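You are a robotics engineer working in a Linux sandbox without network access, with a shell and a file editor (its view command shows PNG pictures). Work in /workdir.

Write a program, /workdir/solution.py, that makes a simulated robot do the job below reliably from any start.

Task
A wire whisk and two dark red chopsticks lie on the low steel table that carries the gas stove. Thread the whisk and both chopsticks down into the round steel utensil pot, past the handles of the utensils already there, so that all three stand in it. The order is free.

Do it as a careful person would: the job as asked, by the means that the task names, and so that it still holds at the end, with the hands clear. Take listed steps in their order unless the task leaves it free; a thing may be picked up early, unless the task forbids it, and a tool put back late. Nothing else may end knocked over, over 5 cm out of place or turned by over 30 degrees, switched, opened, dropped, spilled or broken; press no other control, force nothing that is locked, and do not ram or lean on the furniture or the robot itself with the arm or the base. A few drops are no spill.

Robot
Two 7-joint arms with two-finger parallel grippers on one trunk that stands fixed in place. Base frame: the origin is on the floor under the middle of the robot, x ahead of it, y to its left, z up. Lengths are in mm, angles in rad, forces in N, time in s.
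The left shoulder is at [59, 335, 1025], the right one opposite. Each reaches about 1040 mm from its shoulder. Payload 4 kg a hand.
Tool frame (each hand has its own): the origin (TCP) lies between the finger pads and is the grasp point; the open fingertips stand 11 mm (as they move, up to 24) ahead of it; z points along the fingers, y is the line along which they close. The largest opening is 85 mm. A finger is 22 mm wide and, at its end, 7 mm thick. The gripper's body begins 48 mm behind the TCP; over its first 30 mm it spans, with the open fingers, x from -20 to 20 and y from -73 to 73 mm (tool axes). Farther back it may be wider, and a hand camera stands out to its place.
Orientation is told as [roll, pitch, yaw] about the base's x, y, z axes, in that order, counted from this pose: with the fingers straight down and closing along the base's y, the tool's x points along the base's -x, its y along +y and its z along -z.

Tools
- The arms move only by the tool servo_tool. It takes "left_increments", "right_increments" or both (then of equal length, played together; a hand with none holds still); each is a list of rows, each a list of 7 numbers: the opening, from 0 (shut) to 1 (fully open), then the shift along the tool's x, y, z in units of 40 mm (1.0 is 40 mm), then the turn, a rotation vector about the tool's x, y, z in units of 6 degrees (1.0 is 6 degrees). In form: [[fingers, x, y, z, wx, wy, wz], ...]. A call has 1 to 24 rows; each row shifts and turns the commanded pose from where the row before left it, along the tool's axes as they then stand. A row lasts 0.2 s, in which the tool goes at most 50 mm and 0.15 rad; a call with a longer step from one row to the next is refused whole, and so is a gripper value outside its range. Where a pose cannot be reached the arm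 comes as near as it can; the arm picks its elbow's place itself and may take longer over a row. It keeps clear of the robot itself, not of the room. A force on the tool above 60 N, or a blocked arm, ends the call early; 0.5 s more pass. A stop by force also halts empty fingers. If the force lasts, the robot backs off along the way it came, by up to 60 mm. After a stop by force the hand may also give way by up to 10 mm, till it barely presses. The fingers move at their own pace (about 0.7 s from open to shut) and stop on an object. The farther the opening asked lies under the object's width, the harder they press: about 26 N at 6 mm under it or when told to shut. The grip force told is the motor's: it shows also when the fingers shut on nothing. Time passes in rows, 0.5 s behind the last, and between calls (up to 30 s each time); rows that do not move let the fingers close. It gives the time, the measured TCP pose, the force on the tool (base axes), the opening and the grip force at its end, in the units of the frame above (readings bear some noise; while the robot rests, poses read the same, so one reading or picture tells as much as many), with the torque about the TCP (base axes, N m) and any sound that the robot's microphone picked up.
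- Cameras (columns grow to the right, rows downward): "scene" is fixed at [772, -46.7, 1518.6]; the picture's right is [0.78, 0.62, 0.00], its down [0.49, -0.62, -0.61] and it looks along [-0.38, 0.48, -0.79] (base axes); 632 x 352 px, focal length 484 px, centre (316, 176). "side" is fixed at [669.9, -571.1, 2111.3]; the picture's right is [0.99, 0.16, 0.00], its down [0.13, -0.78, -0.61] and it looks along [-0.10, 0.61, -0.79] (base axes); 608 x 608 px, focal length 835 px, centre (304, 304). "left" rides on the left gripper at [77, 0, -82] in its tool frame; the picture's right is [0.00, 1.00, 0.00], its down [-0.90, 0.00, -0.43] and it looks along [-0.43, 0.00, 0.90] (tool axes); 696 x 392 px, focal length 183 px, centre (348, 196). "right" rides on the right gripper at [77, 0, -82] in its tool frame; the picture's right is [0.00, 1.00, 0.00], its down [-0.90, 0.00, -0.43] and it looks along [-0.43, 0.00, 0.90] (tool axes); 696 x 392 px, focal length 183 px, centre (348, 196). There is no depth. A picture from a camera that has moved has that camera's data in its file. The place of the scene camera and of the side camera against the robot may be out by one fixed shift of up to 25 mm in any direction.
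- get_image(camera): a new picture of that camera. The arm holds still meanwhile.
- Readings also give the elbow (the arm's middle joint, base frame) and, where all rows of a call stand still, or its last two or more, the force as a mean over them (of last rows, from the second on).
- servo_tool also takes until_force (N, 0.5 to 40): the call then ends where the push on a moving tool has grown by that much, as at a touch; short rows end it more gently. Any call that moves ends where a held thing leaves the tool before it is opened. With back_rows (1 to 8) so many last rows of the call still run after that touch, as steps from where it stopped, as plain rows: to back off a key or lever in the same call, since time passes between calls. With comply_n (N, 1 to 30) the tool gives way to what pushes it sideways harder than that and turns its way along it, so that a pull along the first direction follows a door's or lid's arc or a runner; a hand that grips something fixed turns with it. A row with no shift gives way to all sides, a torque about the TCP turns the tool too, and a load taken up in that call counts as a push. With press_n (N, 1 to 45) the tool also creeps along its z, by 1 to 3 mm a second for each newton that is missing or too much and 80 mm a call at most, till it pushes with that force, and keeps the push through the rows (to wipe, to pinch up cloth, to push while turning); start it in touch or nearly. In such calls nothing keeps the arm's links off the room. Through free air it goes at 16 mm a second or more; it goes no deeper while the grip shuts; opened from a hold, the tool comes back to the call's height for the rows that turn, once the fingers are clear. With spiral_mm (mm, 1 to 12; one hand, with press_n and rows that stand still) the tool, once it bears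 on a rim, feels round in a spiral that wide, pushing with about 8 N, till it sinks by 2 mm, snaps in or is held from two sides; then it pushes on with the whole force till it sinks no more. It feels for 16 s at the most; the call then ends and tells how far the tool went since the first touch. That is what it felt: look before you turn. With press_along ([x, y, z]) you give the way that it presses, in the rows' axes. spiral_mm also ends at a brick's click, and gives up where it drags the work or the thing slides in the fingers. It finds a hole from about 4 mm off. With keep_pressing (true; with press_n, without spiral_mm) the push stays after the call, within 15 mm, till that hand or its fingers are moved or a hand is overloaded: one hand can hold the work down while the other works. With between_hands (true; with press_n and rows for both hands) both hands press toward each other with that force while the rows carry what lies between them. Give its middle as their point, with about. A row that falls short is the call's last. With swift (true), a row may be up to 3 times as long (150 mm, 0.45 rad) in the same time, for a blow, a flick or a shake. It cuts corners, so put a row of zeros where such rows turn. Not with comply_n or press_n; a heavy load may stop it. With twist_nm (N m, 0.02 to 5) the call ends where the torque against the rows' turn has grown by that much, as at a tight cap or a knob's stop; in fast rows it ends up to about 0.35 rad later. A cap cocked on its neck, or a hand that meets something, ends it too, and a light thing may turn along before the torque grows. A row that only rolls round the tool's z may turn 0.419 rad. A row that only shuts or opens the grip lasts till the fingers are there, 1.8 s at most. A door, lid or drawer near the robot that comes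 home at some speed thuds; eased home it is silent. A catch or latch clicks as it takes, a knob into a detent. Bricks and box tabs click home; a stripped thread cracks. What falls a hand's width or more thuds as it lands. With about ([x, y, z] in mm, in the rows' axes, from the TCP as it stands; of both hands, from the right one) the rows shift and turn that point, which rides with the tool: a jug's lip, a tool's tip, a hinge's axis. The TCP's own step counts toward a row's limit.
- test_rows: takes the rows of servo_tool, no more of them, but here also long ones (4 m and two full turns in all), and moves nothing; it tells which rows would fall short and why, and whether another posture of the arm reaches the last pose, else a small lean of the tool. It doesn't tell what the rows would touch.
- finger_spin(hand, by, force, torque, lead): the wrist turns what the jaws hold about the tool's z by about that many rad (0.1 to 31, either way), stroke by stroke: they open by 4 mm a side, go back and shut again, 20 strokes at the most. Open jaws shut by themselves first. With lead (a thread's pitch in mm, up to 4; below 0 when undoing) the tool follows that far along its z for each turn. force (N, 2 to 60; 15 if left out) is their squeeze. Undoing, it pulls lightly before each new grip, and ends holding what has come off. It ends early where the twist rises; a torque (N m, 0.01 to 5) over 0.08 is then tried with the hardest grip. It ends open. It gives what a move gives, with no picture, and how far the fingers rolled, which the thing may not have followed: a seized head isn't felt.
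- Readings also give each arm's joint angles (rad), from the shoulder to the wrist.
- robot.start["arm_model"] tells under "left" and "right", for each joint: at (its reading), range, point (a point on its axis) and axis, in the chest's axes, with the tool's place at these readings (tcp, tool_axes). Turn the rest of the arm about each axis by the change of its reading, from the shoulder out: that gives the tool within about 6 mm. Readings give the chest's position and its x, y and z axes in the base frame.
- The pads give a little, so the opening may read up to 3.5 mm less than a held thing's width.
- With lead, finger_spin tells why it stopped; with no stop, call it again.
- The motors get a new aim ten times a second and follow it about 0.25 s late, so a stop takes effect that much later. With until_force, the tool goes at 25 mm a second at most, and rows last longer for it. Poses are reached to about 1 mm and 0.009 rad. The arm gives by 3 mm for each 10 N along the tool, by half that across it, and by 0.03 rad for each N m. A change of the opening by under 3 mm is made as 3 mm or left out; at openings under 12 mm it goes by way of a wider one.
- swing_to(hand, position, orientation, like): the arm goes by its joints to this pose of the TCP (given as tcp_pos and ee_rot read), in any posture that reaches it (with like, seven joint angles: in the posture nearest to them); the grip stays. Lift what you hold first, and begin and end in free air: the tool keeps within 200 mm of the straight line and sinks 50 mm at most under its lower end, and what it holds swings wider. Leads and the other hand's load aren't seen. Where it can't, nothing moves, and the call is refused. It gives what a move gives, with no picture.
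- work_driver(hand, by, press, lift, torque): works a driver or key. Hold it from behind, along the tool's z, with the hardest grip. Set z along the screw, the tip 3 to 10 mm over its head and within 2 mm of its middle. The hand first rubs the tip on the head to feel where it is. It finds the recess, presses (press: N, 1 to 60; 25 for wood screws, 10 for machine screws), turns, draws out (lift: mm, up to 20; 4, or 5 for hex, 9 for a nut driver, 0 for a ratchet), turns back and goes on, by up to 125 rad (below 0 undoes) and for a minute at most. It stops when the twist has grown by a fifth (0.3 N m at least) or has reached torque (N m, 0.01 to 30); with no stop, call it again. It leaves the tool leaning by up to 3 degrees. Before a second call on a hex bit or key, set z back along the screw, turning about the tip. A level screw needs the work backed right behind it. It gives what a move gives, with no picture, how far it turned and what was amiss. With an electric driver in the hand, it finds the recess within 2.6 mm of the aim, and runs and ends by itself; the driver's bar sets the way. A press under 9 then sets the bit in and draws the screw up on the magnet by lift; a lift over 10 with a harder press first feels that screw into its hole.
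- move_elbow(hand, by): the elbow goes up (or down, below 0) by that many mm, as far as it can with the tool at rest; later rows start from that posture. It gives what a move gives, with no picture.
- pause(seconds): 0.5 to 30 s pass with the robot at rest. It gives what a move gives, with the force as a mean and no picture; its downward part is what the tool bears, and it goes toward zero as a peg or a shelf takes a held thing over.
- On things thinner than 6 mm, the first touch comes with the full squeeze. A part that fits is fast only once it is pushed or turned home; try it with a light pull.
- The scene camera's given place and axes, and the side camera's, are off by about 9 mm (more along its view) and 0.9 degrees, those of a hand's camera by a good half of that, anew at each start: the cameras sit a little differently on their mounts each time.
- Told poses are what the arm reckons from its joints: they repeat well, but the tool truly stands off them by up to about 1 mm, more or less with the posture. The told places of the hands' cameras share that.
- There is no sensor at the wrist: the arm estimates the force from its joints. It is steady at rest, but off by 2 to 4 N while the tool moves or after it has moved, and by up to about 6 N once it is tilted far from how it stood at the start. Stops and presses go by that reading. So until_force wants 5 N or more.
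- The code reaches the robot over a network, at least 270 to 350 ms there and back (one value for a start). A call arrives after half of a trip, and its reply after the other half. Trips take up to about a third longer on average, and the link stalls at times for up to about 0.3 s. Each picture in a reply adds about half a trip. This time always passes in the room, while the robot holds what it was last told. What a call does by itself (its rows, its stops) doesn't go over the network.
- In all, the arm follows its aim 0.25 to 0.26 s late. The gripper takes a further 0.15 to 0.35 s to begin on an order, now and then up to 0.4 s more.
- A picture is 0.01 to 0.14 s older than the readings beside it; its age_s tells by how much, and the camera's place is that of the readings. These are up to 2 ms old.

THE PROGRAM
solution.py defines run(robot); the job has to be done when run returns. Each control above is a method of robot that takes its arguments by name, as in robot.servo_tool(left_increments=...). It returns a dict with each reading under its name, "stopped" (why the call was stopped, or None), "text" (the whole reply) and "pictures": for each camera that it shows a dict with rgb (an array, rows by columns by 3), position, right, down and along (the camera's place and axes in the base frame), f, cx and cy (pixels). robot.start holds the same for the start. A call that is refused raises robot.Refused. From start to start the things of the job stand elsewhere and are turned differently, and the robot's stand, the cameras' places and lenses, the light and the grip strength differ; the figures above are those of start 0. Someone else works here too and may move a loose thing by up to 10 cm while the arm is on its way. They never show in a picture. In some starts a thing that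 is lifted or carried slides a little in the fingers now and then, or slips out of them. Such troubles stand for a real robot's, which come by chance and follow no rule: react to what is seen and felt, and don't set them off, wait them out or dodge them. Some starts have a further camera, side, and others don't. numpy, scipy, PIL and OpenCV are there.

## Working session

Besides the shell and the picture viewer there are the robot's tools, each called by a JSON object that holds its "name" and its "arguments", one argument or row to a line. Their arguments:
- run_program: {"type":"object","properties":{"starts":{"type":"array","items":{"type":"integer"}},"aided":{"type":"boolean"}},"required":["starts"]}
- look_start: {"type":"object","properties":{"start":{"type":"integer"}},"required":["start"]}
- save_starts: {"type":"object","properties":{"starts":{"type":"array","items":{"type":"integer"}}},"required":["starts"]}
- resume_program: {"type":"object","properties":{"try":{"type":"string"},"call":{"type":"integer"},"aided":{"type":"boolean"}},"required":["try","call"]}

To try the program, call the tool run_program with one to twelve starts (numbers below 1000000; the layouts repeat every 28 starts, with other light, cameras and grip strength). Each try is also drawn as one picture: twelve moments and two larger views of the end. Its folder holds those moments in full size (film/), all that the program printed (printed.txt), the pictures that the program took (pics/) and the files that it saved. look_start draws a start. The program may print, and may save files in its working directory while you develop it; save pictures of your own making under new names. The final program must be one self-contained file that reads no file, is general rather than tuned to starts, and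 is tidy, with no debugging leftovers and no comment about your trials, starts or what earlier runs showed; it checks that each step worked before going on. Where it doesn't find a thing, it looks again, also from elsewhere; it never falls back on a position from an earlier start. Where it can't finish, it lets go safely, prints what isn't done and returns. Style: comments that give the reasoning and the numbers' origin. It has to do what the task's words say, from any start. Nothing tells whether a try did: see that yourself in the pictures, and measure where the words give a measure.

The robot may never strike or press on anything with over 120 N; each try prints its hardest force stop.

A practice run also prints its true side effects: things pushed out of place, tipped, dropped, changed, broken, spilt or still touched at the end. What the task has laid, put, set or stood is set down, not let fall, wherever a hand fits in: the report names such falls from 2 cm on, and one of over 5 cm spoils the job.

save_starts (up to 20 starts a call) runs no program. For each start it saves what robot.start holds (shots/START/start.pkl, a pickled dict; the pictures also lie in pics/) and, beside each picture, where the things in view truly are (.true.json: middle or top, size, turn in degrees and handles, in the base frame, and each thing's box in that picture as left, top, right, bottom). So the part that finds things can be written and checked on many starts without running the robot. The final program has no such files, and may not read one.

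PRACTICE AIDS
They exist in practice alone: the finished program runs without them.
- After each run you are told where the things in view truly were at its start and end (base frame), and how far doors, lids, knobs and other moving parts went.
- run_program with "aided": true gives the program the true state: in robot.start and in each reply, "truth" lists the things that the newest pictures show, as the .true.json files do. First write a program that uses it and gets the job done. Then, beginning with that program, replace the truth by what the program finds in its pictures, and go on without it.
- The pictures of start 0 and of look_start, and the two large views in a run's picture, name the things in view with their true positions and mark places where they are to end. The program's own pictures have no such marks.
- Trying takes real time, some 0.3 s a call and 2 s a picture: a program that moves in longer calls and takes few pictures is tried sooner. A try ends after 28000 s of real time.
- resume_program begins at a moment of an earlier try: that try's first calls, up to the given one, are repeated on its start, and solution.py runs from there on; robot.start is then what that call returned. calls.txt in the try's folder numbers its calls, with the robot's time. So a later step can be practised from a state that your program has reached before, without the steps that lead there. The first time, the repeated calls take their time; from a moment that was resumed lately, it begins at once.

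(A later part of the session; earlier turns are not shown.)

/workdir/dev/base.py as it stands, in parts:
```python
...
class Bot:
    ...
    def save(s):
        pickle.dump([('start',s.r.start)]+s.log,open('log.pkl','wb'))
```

View /workdir/v/a.png

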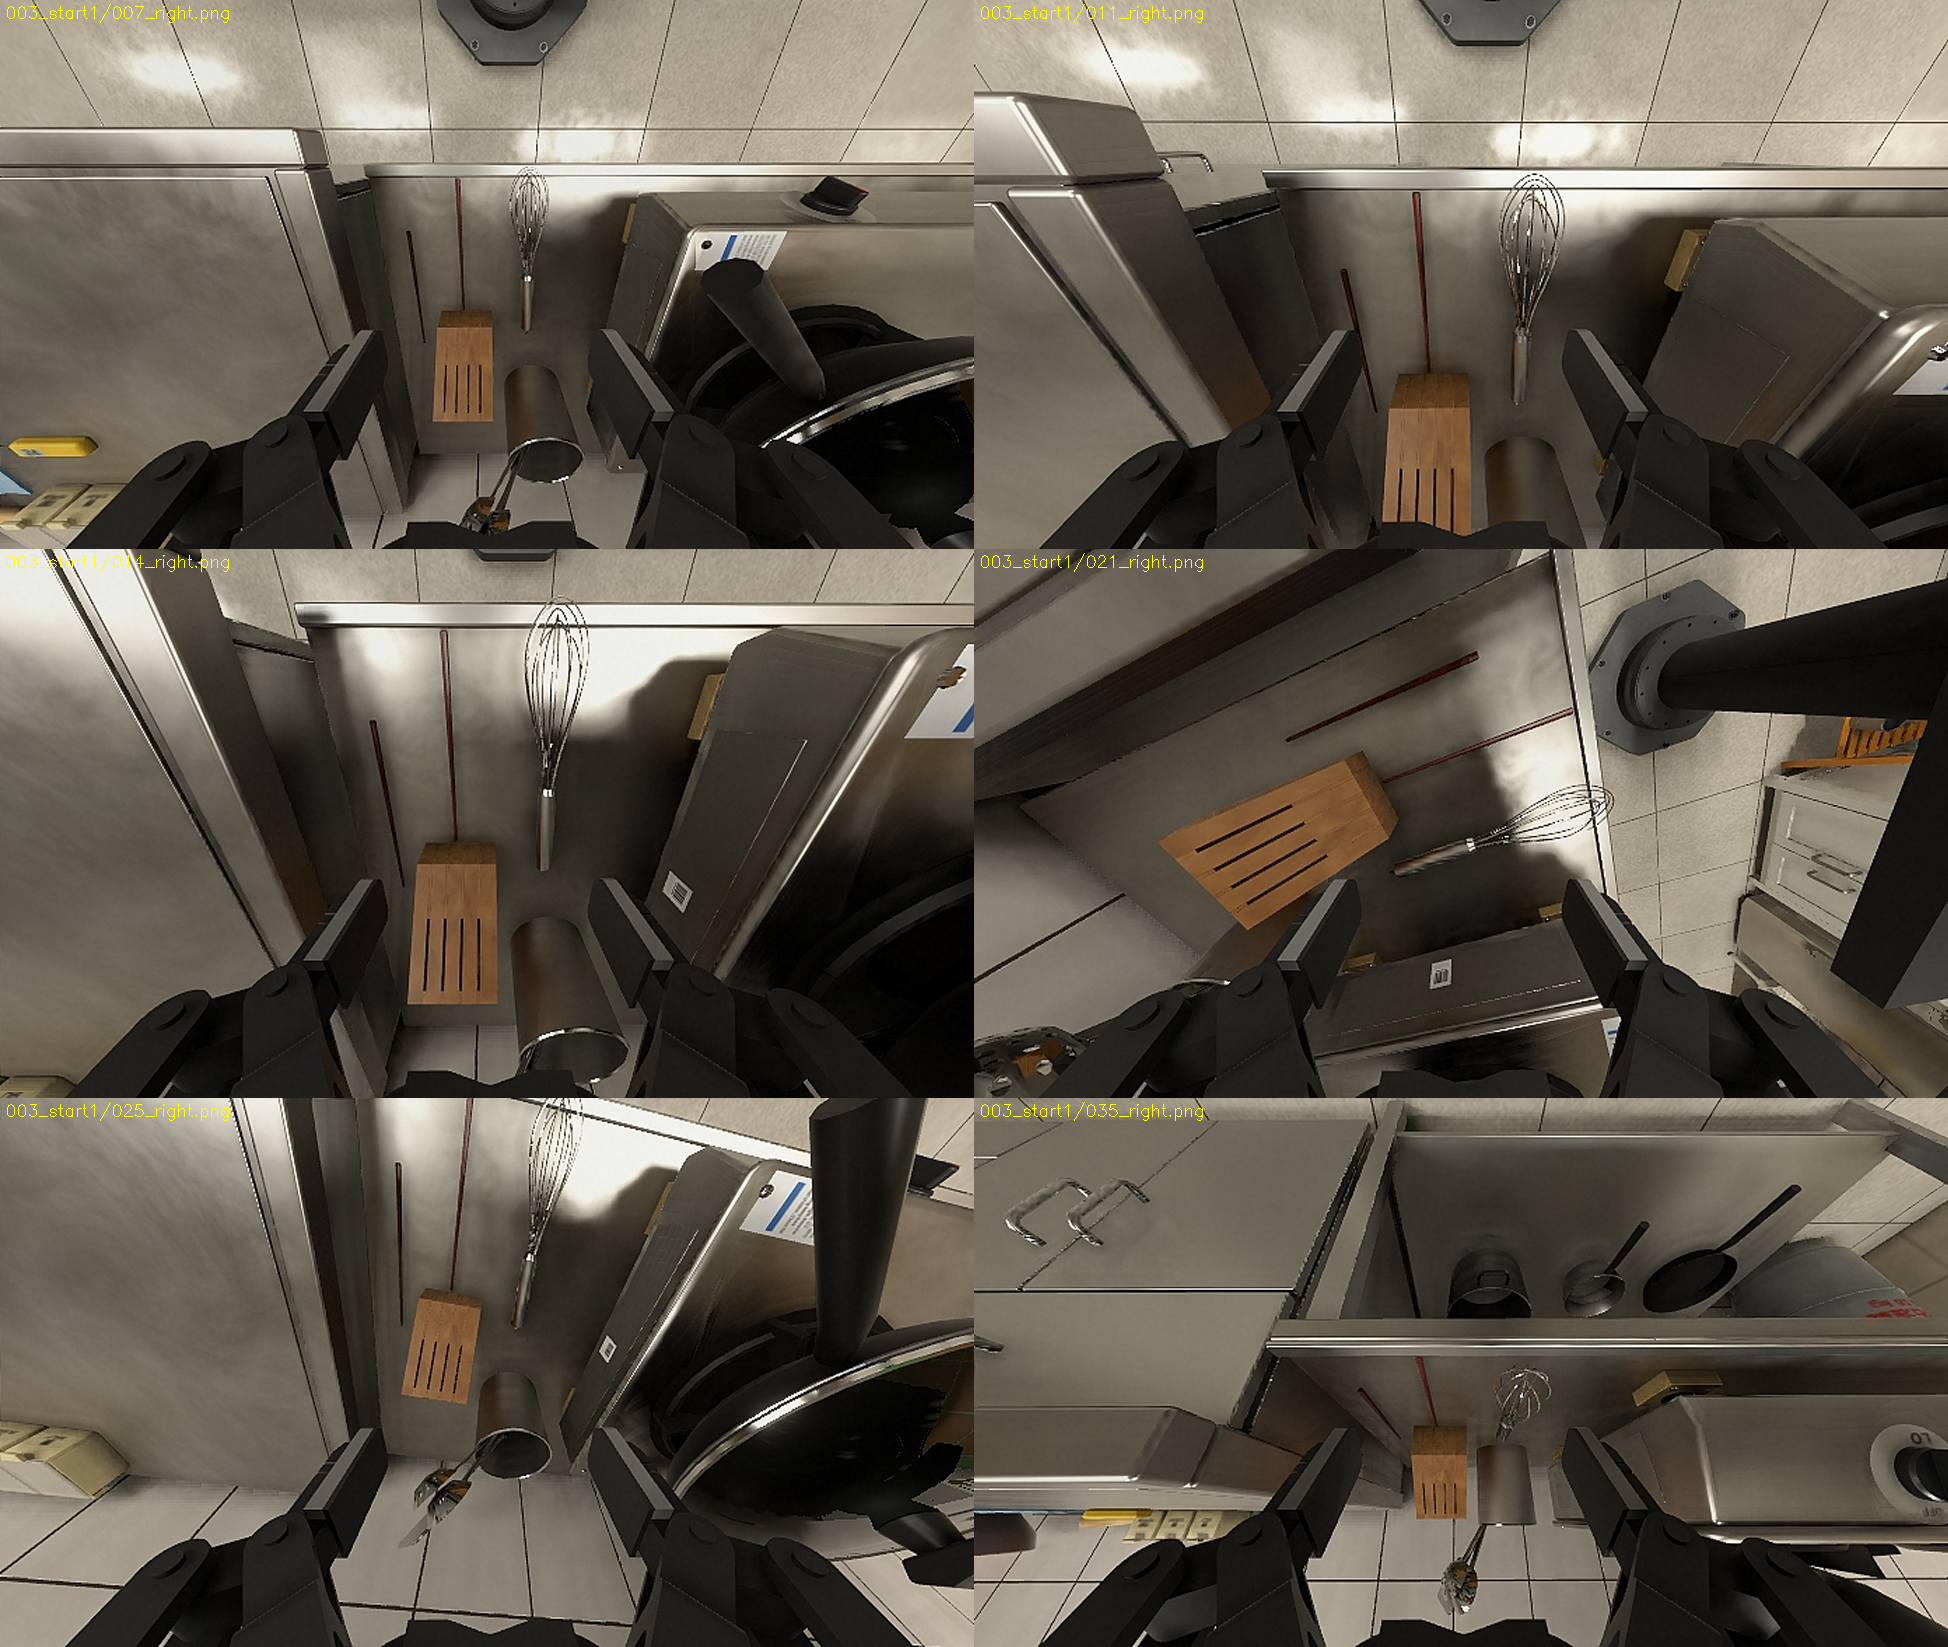

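View /workdir/v/b.png

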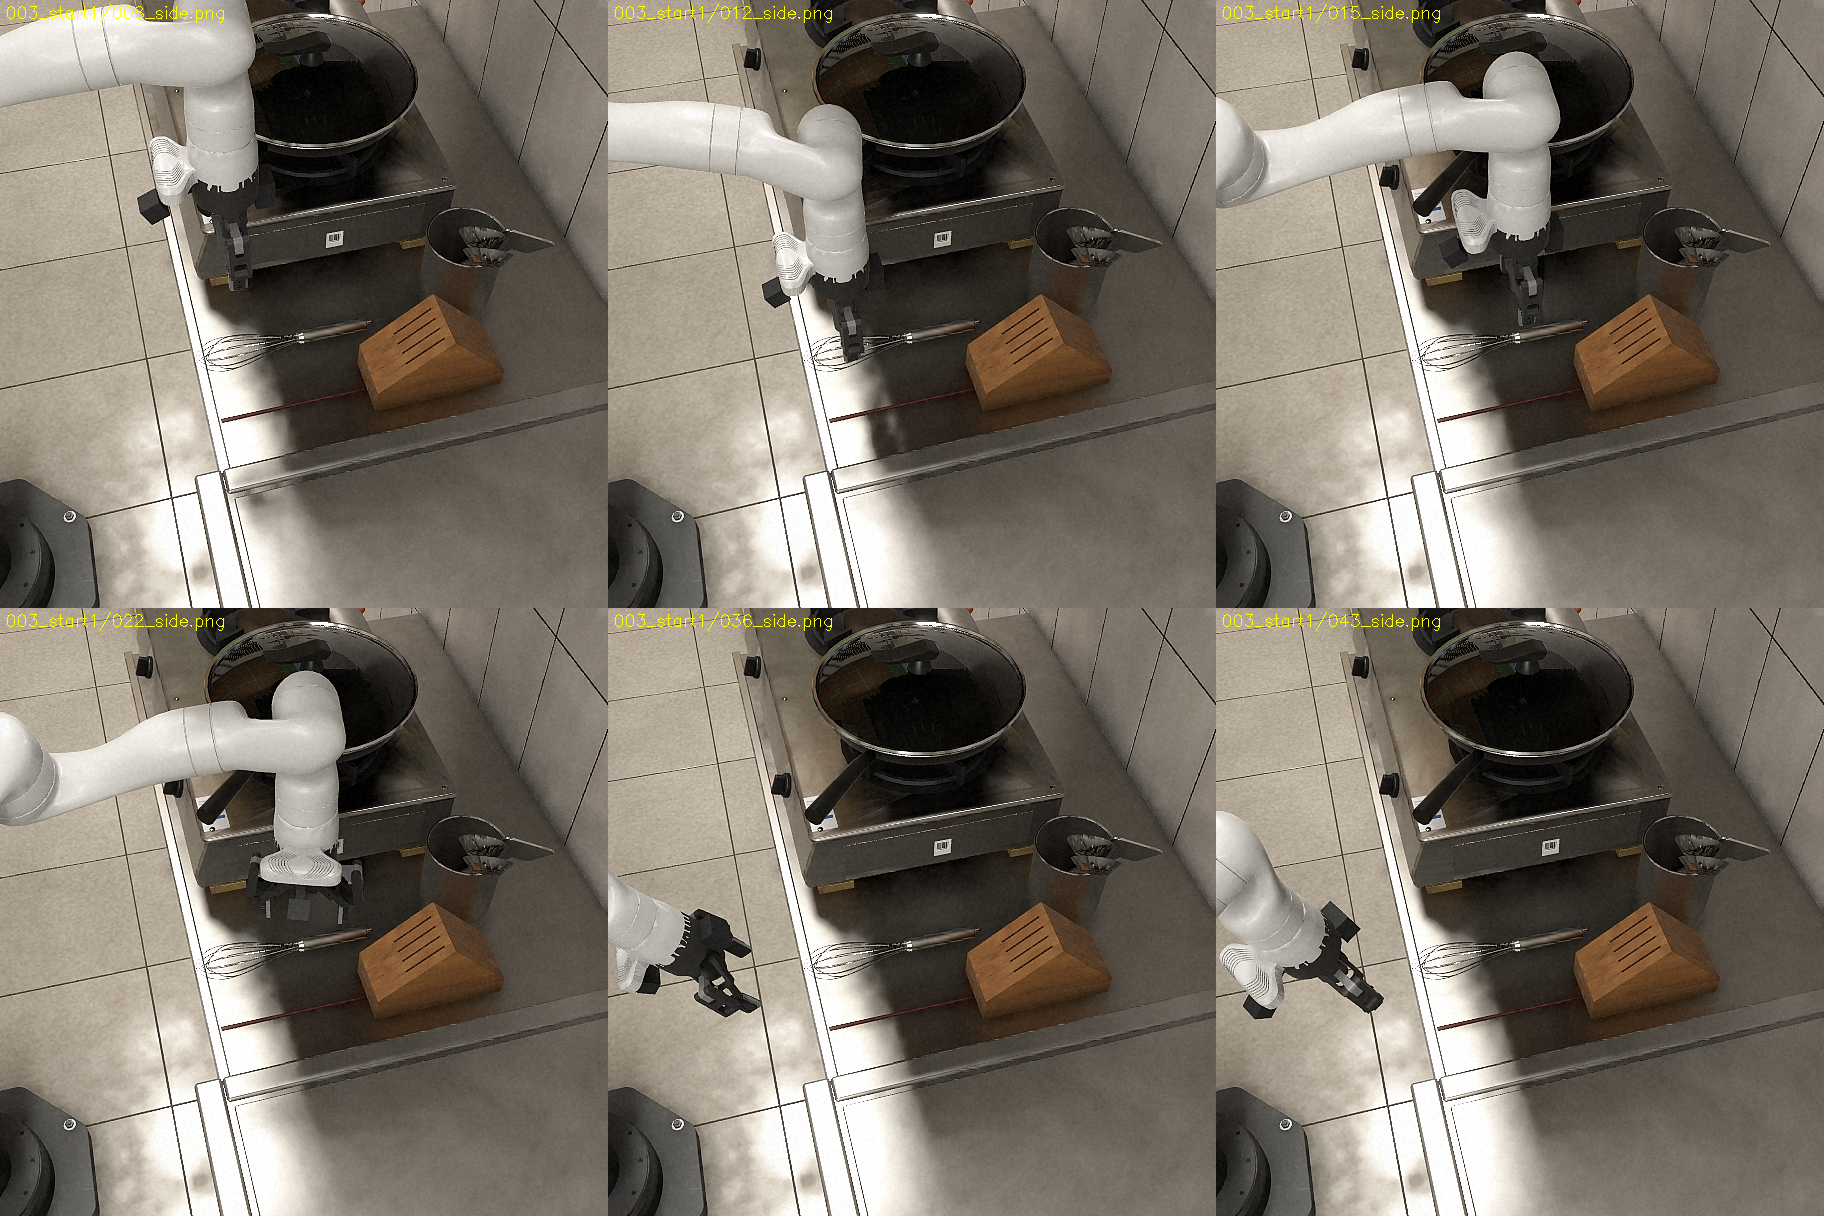

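```bash
cd /workdir; cat > dev/sfm.py <<'E'
import numpy as np, cv2, pickle, json, glob
from scipy.spatial.transform import Rotation as Rot
from scipy.optimize import least_squares
def load(run,cam):
    L=pickle.load(open(run+'/log.pkl','rb'))
    return [r['pictures'][cam] for t,r in L if cam in r.get('pictures',{})]
def camR(p):
    M=np.array([p['right'],p['down'],p['along']]).T
    u,_,v=np.linalg.svd(M); return u@v
def corr(p,x):
    R=camR(p); return np.array(p['position'])+R@x[3:6], R@Rot.from_rotvec(x[:3]).as_matrix()
def gripmask(shape):
    m=np.full(shape[:2],255,np.uint8)
    for s in (1,-1):
        poly=np.array([[-68,228],[-98,228],[-148,300],[-215,308],[-305,392],[-55,392],[-68,300]])*[s,1]+[348,0]
        cv2.fillPoly(m,[poly.astype(np.int32)],0)
    m[360:]=0
    return m
def feats(p):
    g=cv2.cvtColor(p['rgb'],cv2.COLOR_RGB2GRAY)
    s=cv2.SIFT_create(contrastThreshold=0.015,enable_precise_upscale=True)
    k,d=s.detectAndCompute(g,gripmask(g.shape))
    uv=np.array([a.pt for a in k])+0.5
    d=np.sqrt(d/(d.sum(1,keepdims=True)+1e-9))
    return np.c_[(uv-[p['cx'],p['cy']])/p['f'],np.ones(len(uv))],d
def epi(pa,pb,ra,rb,x):
    ca,Ra=corr(pa,x); cb,Rb=corr(pb,x)
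    t=cb-ca; t/=np.linalg.norm(t)
    E=Ra.T@np.array([[0,-t[2],t[1]],[t[2],0,-t[0]],[-t[1],t[0],0]])@Rb
    la=rb@E.T; lb=ra@E
    return pa['f']*(ra*la).sum(1)/np.sqrt((la[:,:2]**2).sum(1)+(lb[:,:2]**2).sum(1))
def calib(P,verbose=True):
    F=[feats(p) for p in P]; M=[]
    bf=cv2.BFMatcher()
    for i in range(len(P)):
        for j in range(i):
            if np.linalg.norm(np.array(P[i]['position'])-P[j]['position'])<30: continue
            m=[a for a,b in bf.knnMatch(F[i][1],F[j][1],k=2) if a.distance<0.78*b.distance]
            if len(m)<5: continue
            ra=F[i][0][[a.queryIdx for a in m]]; rb=F[j][0][[a.trainIdx for a in m]]
            ok=abs(epi(P[i],P[j],ra,rb,np.zeros(6)))<6
            if ok.sum()>4: M.append((i,j,ra[ok],rb[ok]))
    def res(x): return np.concatenate([epi(P[i],P[j],ra,rb,x) for i,j,ra,rb in M]+[x[:3]/0.01*0.3,x[3:]/4*0.3])
    x=np.zeros(6)
    for sc in (2,0.7,0.3):
        s=least_squares(res,x,loss='cauchy',f_scale=sc,x_scale=[.01]*3+[4]*3); x=s.x
    r=res(x)
    if verbose:
        print('n',len(r),'med',np.median(abs(r)),'med0',np.median(abs(res(x*0))),'x',np.degrees(x[:3]).round(2),x[3:].round(2))
        C=np.linalg.inv(s.jac.T@s.jac)*0.3**2; print('sd',np.degrees(np.sqrt(np.diag(C))[:3]).round(3),np.sqrt(np.diag(C))[3:].round(2))
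    return x
def proj(p,x,X):
    c,R=corr(p,x); Y=(np.asarray(X,float)-c)@R
    return Y[...,:2]/Y[...,2:]*p['f']+[p['cx']-.5,p['cy']-.5], Y[...,2]
def tri(obs,x):
    A=np.zeros((3,3)); b=np.zeros(3)
    for p,uv in obs:
        c,R=corr(p,x); d=R@np.array([(uv[0]+.5-p['cx'])/p['f'],(uv[1]+.5-p['cy'])/p['f'],1]); d/=np.linalg.norm(d)
        W=np.eye(3)-np.outer(d,d); A+=W; b+=W@c
    X=np.linalg.solve(A,b)
    return X,[np.round(proj(p,x,X)[0]-uv,1).tolist() for p,uv in obs]
if __name__=='__main__':
    P=load('runs/003_start1','right'); print(len(P))
    x=calib(P); np.save('v/x1.npy',x)
    calib(P[::2]); calib(P[1::2])
E
time python3 dev/sfm.py
```

```text
14
n 660 med 0.36677470161404024 med0 0.48426364542502187 x [-0.26  0.14 -0.05] [-0.75  0.8   8.92]
sd [0.045 0.034 0.037] [0.39 0.47 0.81]
n 93 med 0.341432765108213 med0 0.5218382058769695 x [-0.32 -0.04  0.07] [-0.12  0.66  8.7 ]
sd [0.148 0.105 0.113] [0.73 1.39 3.04]
n 196 med 0.30998484842327734 med0 0.49057632902361475 x [-0.2   0.23 -0.09] [-1.01  0.7   7.81]
sd [0.097 0.061 0.087] [2.15 1.69 2.42]
real	0m2.185s
user	0m2.217s
sys	0m0.575s
```

```bash
cd /workdir; cat > t1.py <<'E'
import sys; sys.path.insert(0,'dev')
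from sfm import *
P=load('runs/003_start1','right')
F=[feats(p) for p in P]; M=[]
bf=cv2.BFMatcher()
for i in range(len(P)):
    for j in range(i):
        if np.linalg.norm(np.array(P[i]['position'])-P[j]['position'])<30: continue
        m=[a for a,b in bf.knnMatch(F[i][1],F[j][1],k=2) if a.distance<0.78*b.distance]
        if len(m)<5: continue
        ra=F[i][0][[a.queryIdx for a in m]]; rb=F[j][0][[a.trainIdx for a in m]]
        ok=abs(epi(P[i],P[j],ra,rb,np.zeros(6)))<6
        if ok.sum()>4: M.append((i,j,ra[ok],rb[ok]))
print([(i,j,len(a)) for i,j,a,b in M])
def und(r,x):
    u=r[:,:2]*(1+x[6])+x[8:10]; u=u*(1+x[7]*(u**2).sum(1,keepdims=True)); return np.c_[u,np.ones(len(u))]
def res(x): return np.concatenate([epi(P[i],P[j],und(ra,x),und(rb,x),x) for i,j,ra,rb in M]+[x[:3]/0.01*0.3,x[3:6]/4*0.3,x[6:]/0.05*.3])
x=np.zeros(10)
for sc in (2,.7,.3):
    s=least_squares(res,x,loss='cauchy',f_scale=sc,x_scale=[.01]*3+[4]*3+[.01]*4); x=s.x
print(np.degrees(x[:3]),x[3:],np.median(abs(res(x))))
print(np.sqrt(np.diag(np.linalg.inv(s.jac.T@s.jac)))*.3)
for i,j,ra,rb in M:
    if len(ra)>15:
        e=epi(P[i],P[j],und(ra,x),und(rb,x),x); print(i,j,len(e),np.median(e).round(2),np.median(abs(e)).round(2))
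E
python3 t1.py
```

```text
[(1, 0, 35), (2, 0, 17), (2, 1, 26), (3, 0, 13), (3, 1, 11), (3, 2, 38), (4, 1, 5), (4, 2, 16), (4, 3, 14), (5, 2, 20), (5, 3, 15), (6, 1, 12), (6, 2, 5), (6, 4, 9), (6, 5, 8), (7, 1, 7), (7, 2, 17), (7, 4, 17), (7, 5, 18), (8, 1, 5), (8, 2, 12), (8, 4, 18), (8, 5, 13), (8, 6, 5), (9, 0, 7), (9, 1, 15), (9, 2, 35), (9, 3, 17), (9, 4, 53), (9, 5, 54), (9, 6, 5), (9, 7, 39), (9, 8, 35), (11, 2, 5), (12, 0, 5), (13, 2, 8), (13, 9, 8), (13, 10, 6), (13, 11, 6)]
[-0.30289005  0.17048488 -0.04719897] [-9.56654740e-01  1.08462168e+00  8.99547445e+00  8.77324143e-05
 -1.04620600e-03  7.94996708e-05 -1.75080104e-03] 0.3548781131153516
[1.92261720e-03 1.76386019e-03 7.50190215e-04 4.42278730e-01
 6.79210085e-01 8.43659486e-01 1.74585662e-03 9.54863392e-04
 2.22006408e-03 2.95767765e-03]
1 0 35 -0.01 0.29
2 0 17 0.36 0.38
2 1 26 0.1 0.24
3 2 38 0.02 0.23
4 2 16 -0.09 0.31
5 2 20 -0.13 0.39
7 2 17 -0.02 0.16
7 4 17 0.03 0.56
7 5 18 -0.17 0.47
8 4 18 -0.26 0.56
9 2 35 0.3 0.45
9 3 17 0.1 0.33
9 4 53 -0.04 0.48
9 5 54 -0.16 0.44
9 7 39 -0.04 0.24
9 8 35 0.03 0.37
```

```bash
cd /workdir; cat > zoom.py <<'E'
import cv2,numpy as np
def zoom(im,x0,y0,x1,y1,k,gamma=0.6,grid=20):
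    c=im[y0:y1,x0:x1]
    c=(255*(c/255.)**gamma).astype(np.uint8)
    c=cv2.resize(c,None,fx=k,fy=k,interpolation=cv2.INTER_CUBIC)
    for x in range((x0//grid+1)*grid,x1,grid):
        X=int((x-x0+.5)*k); cv2.line(c,(X,0),(X,8),(0,255,255),1); cv2.putText(c,str(x),(X-12,20),0,.4,(0,255,255),1)
        for y in range((y0//grid+1)*grid,y1,grid):
            cv2.circle(c,(X,int((y-y0+.5)*k)),1,(0,255,0),-1)
    for y in range((y0//grid+1)*grid,y1,grid):
        Y=int((y-y0+.5)*k); cv2.line(c,(0,Y),(8,Y),(0,255,255),1); cv2.putText(c,str(y),(10,Y+4),0,.4,(0,255,255),1)
    return c
E
python3 -c "
from zoom import *
P='runs/003_start1/pics/'
a=zoom(cv2.imread(P+'007_right.png'),180,70,660,392,4); cv2.imwrite('v/a.png',a)
a=zoom(cv2.imread(P+'035_right.png'),60,130,540,392,4); cv2.imwrite('v/b.png',a)
a=zoom(cv2.imread(P+'011_right.png'),0,50,696,392,2.8); cv2.imwrite('v/c.png',a)
"
```

```text
(no output)
```

View /workdir/v/a.png

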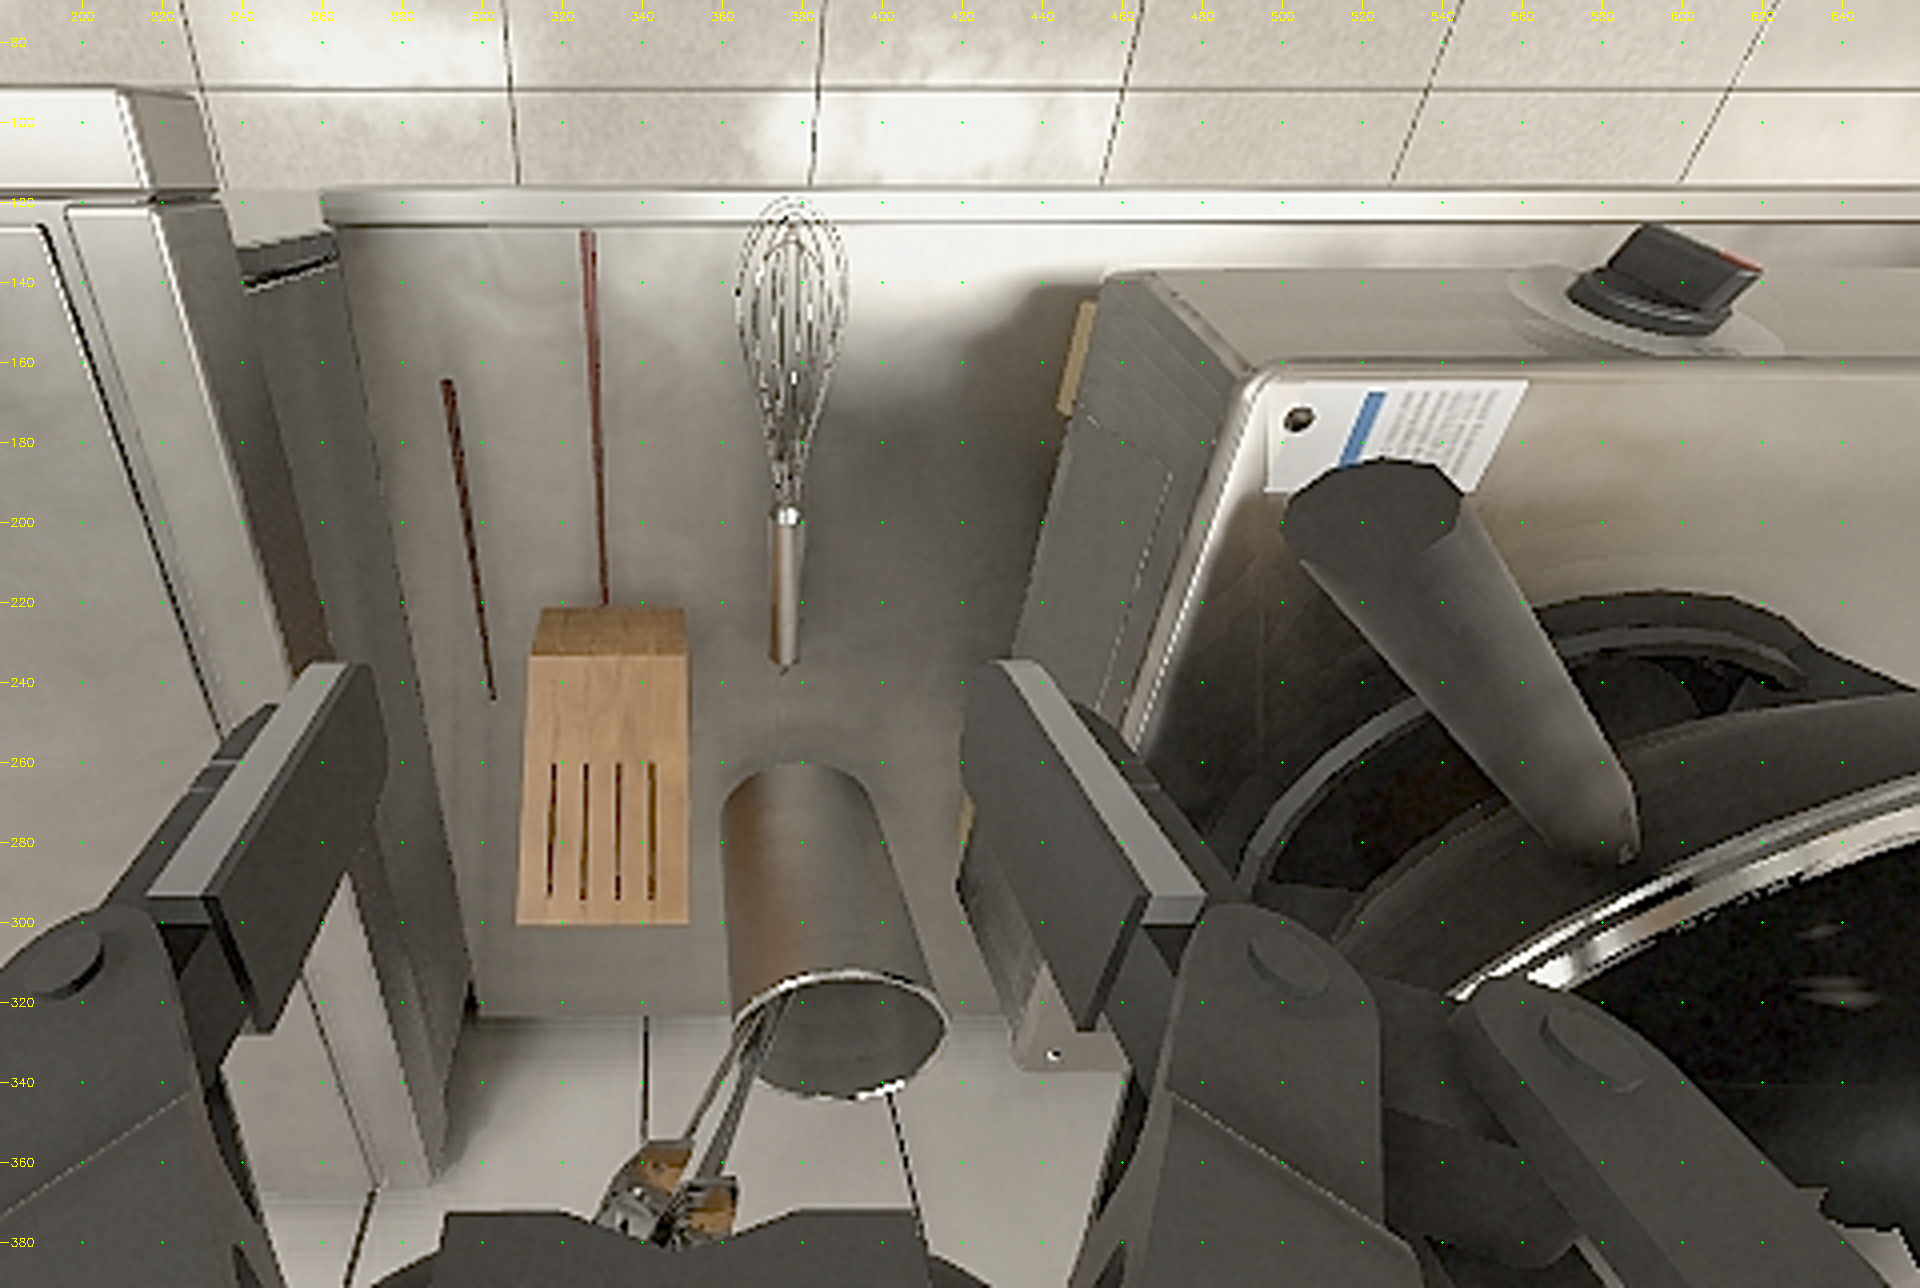

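View /workdir/v/b.png

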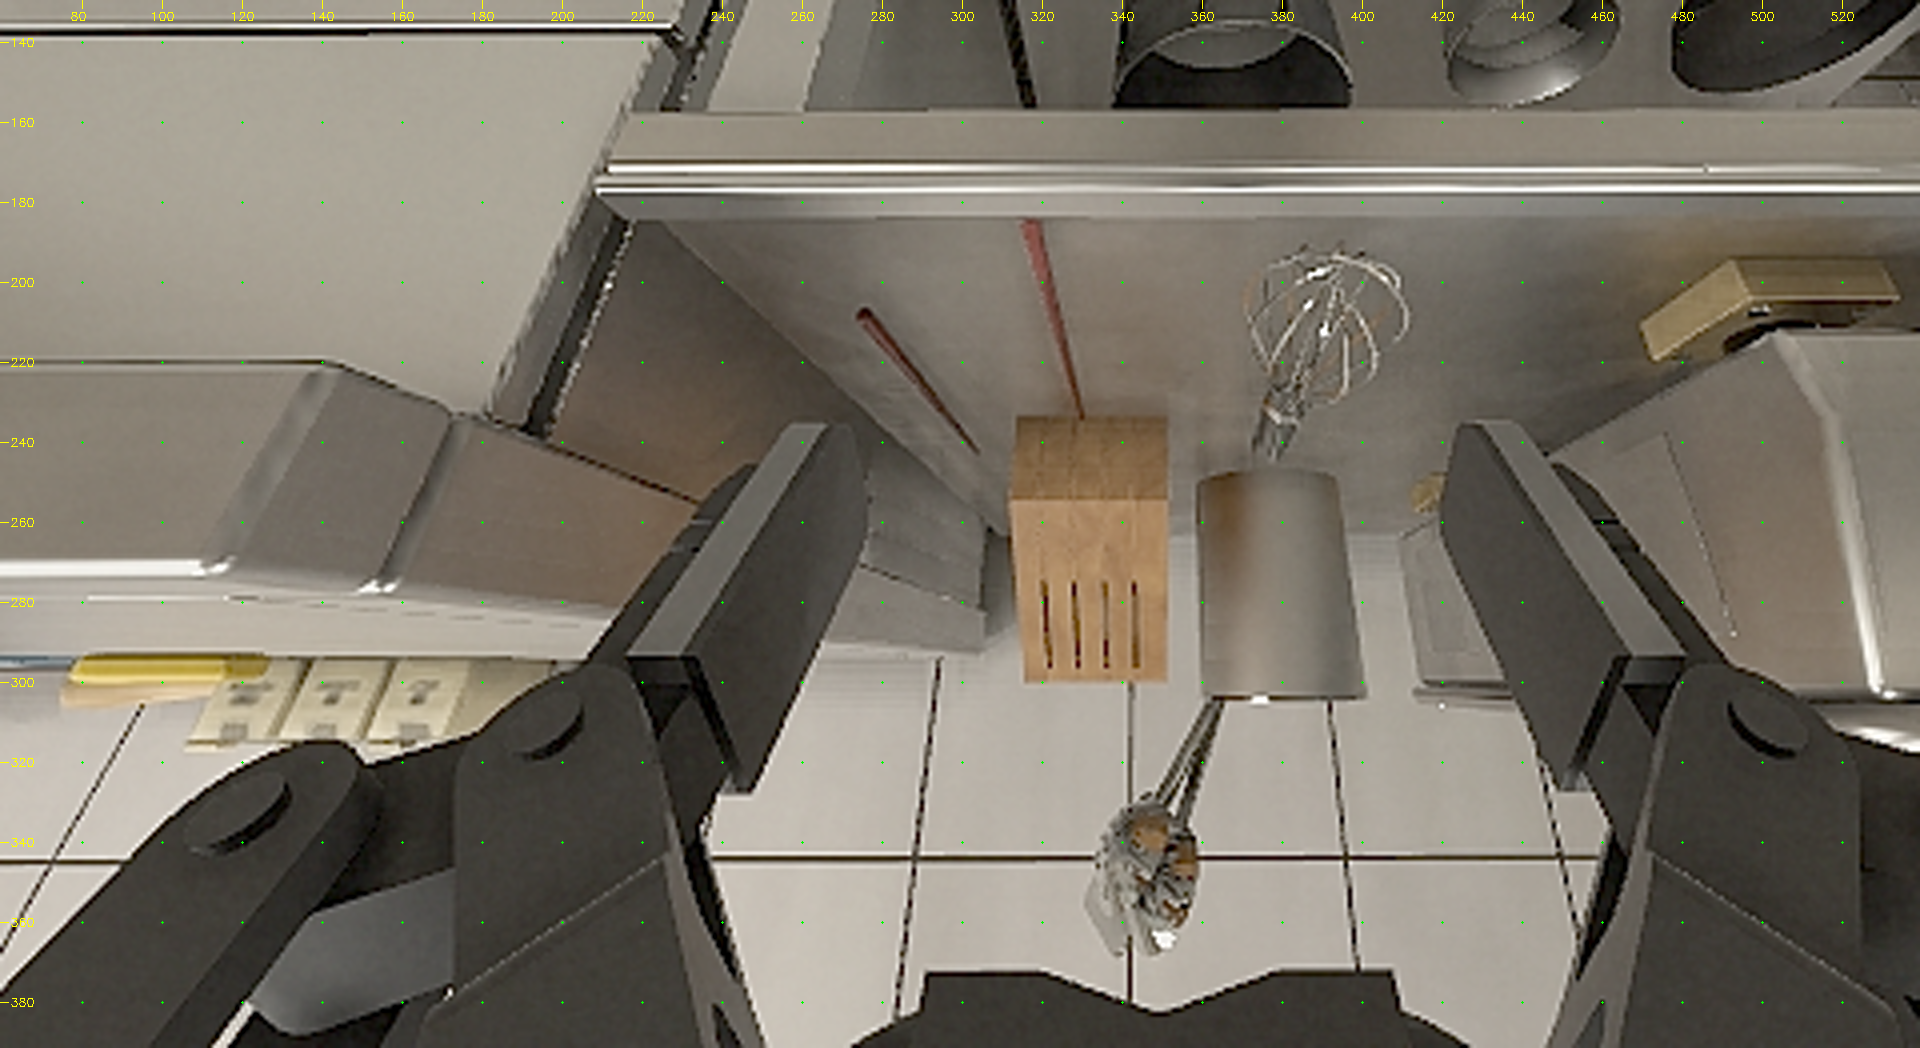

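View /workdir/v/c.png

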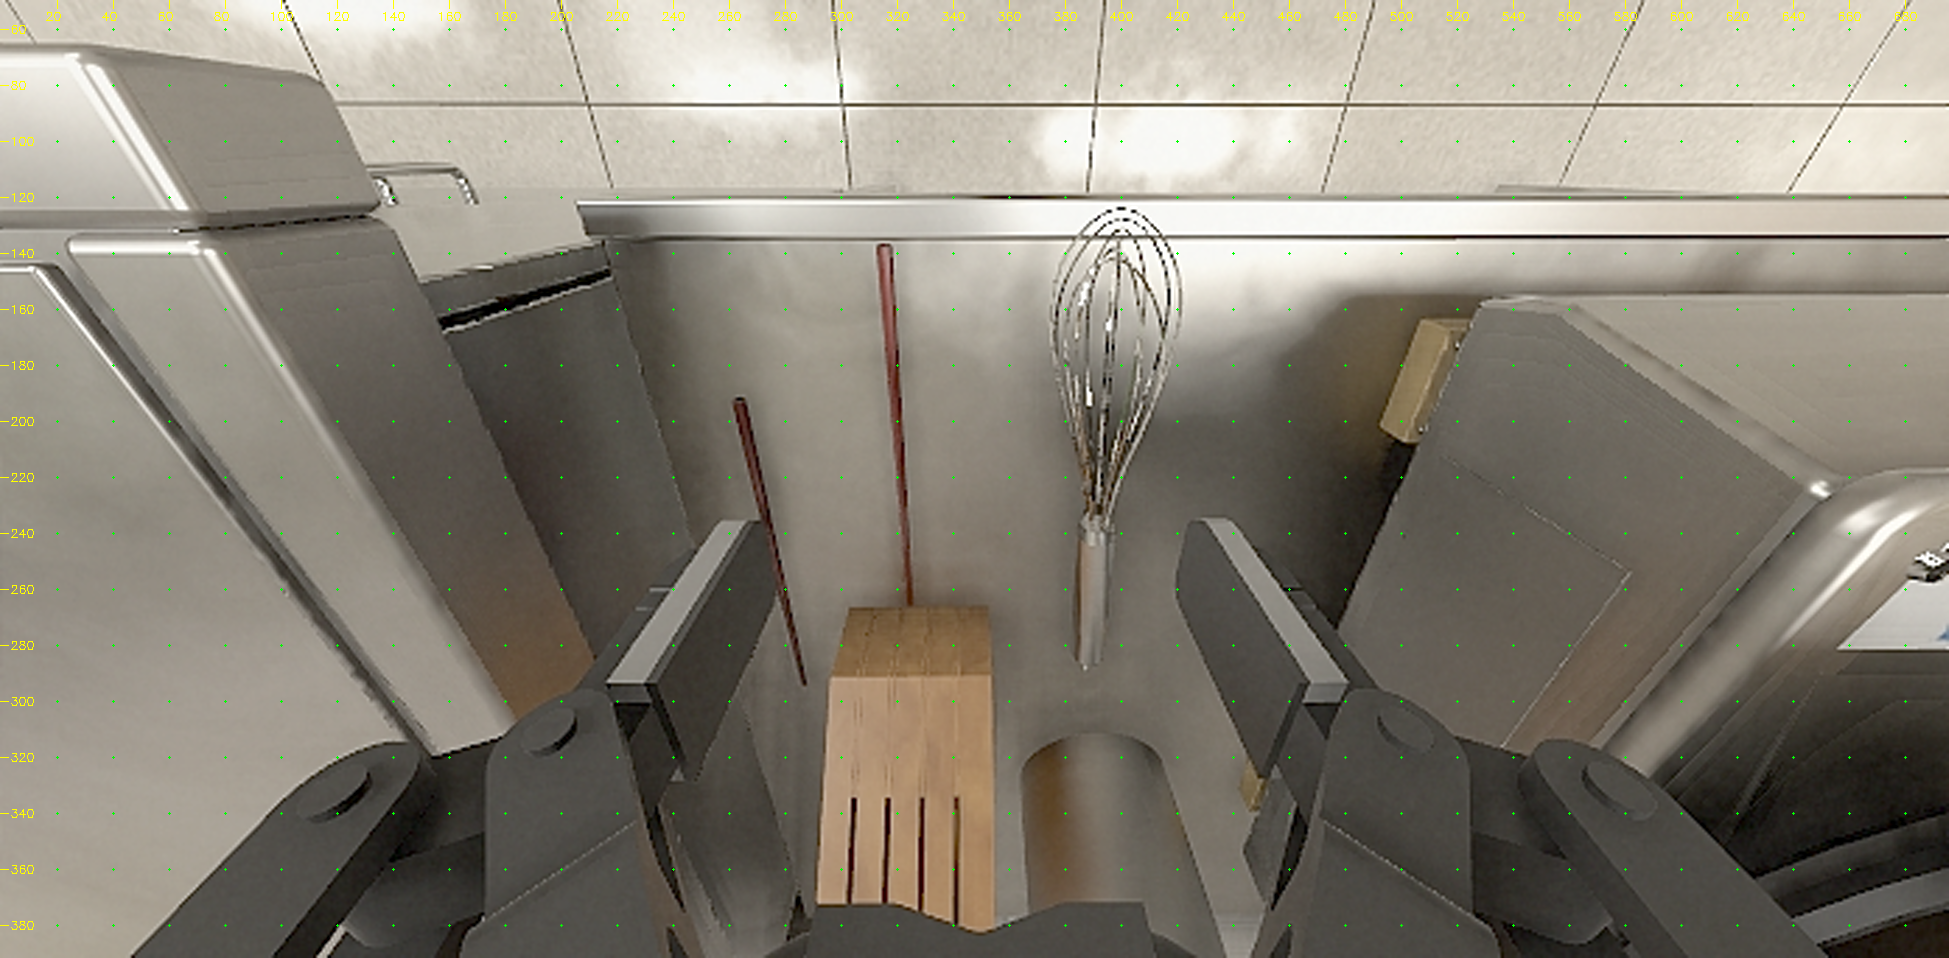

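```bash
cd /workdir; cat > t2.py <<'E'
import sys; sys.path.insert(0,'dev')
from sfm import *
P=load('runs/003_start1','right'); x=np.load('v/x1.npy')
A,C,B=P[2],P[3],P[10]
pts={
'stick1 near':[(A,(291.3,164.3)),(C,(263.5,191.5)),(B,(275,208))],
'stick1 far':[(A,(303,244.5)),(C,(286.8,294.5)),(B,(304,242.5))],
'stick2 near':[(A,(326.3,127)),(C,(315.5,136.5))],
'block fl bottom':[(A,(315,221.3)),(C,(302.7,266.3)),(B,(313.5,233.7))],
'block fr bottom':[(A,(350.3,221.3)),(C,(352.5,266.3)),(B,(351,233.7))],
'block fl mid':[(A,(311.8,233.3)),(C,(296.3,290.7)),(B,(312,254.2))],
'block fr mid':[(A,(351.5,233.3)),(C,(353.5,290.7)),(B,(351.5,254.2))],
'block top l':[(A,(308.5,300.3)),(B,(315.5,299.8))],
'block top r':[(A,(351.7,300.3)),(B,(351.3,299.8))],
'worktop front corner top':[(A,(210,92.5)),(C,(30,69)),(B,(114,271))],
'worktop front corner bottom':[(A,(229,93)),(C,(113,77)),(B,(141,220))],
'worktop band top':[(A,(218,121)),(C,(74,137)),(B,(155,276))],
'worktop band bottom':[(A,(234,118)),(C,(136,127)),(B,(174,234))],
'lip end front':[(A,(259.5,117)),(C,(205.5,121.5)),(B,(208.5,177))],
'lip end back':[(A,(260.5,126)),(C,(208.5,134)),(B,(218,184))],
'stove top corner':[(A,(494,163)),(C,(650,223)),(B,(531,303))],
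'stove bottom corner':[(A,(456,138)),(C,(529,157)),(B,(503,213))],
'whisk handle end':[(A,(375.5,236)),(C,(388,287.5)),(B,(377,244))],
'whisk ferrule':[(A,(376.3,196.5)),(C,(391,234))],
'whisk tip':[(A,(377.5,118.5)),(C,(400,123.5))],
'foot':[(A,(449.5,145)),(C,(507,163.5)),(B,(492,194))],
'table back corner':[(A,(299.5,323.5)),(B,(311,263))],
'worktop back corner':[(A,(287,366)),(B,(306,293))],
}
for k,v in pts.items():
    X,r=tri(v,x); print(k,X.round(1),r)
E
python3 t2.py
```

```text
stick1 near [ 597.7 -199.   684.9] [[-0.2, -0.2], [-0.3, 0.2], [0.5, -0.1]]
stick1 far [ 820.2 -196.5  683.7] [[-0.2, 0.1], [0.2, -0.2], [0.1, 0.1]]
stick2 near [ 522.1 -119.5  679.7] [[0.0, 0.0], [-0.0, -0.0]]
block fl bottom [ 746.9 -158.6  682.1] [[-0.1, 0.0], [-0.1, -0.0], [0.2, -0.0]]
block fr bottom [747.  -68.7 682.3] [[0.0, 0.0], [-0.1, -0.0], [0.1, 0.0]]
block fl mid [ 748.4 -158.5  729.7] [[0.0, 0.0], [-0.0, -0.0], [-0.0, 0.0]]
block fr mid [748.5 -67.9 729.9] [[-0.4, 0.0], [0.3, -0.1], [0.2, 0.0]]
block top l [ 852.3 -158.5  820.6] [[-0.0, -0.0], [0.0, -0.0]]
block top r [852.7 -67.8 820.8] [[-0.0, 0.0], [0.0, 0.0]]
worktop front corner top [ 470.  -257.2  799.7] [[-0.2, -0.2], [1.2, 0.6], [-0.1, 0.2]]
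worktop front corner bottom [ 467.9 -256.3  758.8] [[-0.7, -0.0], [1.0, -0.6], [0.8, 0.2]]
worktop band top [ 505.4 -257.5  799.4] [[-0.1, 0.5], [-1.4, -1.6], [0.9, -0.3]]
worktop band bottom [ 503.1 -256.5  759.9] [[-0.1, 0.4], [-0.5, -1.0], [0.4, -0.0]]
lip end front [ 503.7 -247.8  688. ] [[-0.4, 0.1], [0.1, -0.4], [0.5, 0.1]]
lip end back [ 519.4 -248.   688.2] [[0.1, -0.3], [1.2, 0.8], [-1.2, 0.2]]
stove top corner [558.1 128.7 822.3] [[-0.7, 0.4], [4.7, -0.1], [-0.8, -0.9]]
stove bottom corner [537.6 125.4 721.6] [[-0.1, 0.2], [-0.1, -0.2], [0.2, 0.1]]
whisk handle end [781.3  -3.9 698.4] [[0.3, 0.2], [0.1, -0.5], [-0.4, 0.1]]
whisk ferrule [678.9  -5.9 677.7] [[0.3, -0.1], [-0.5, 0.2]]
whisk tip [504.2 -22.  712.8] [[0.1, -0.2], [-0.1, 0.4]]
foot [556.6 139.  682.1] [[0.3, -0.2], [-0.4, 0.1], [-0.3, 0.1]]
table back corner [1180.1 -242.8  678.9] [[0.8, -0.0], [-0.6, 0.1]]
worktop back corner [1181.  -252.5  797.5] [[1.0, -0.1], [-0.7, 0.1]]
```

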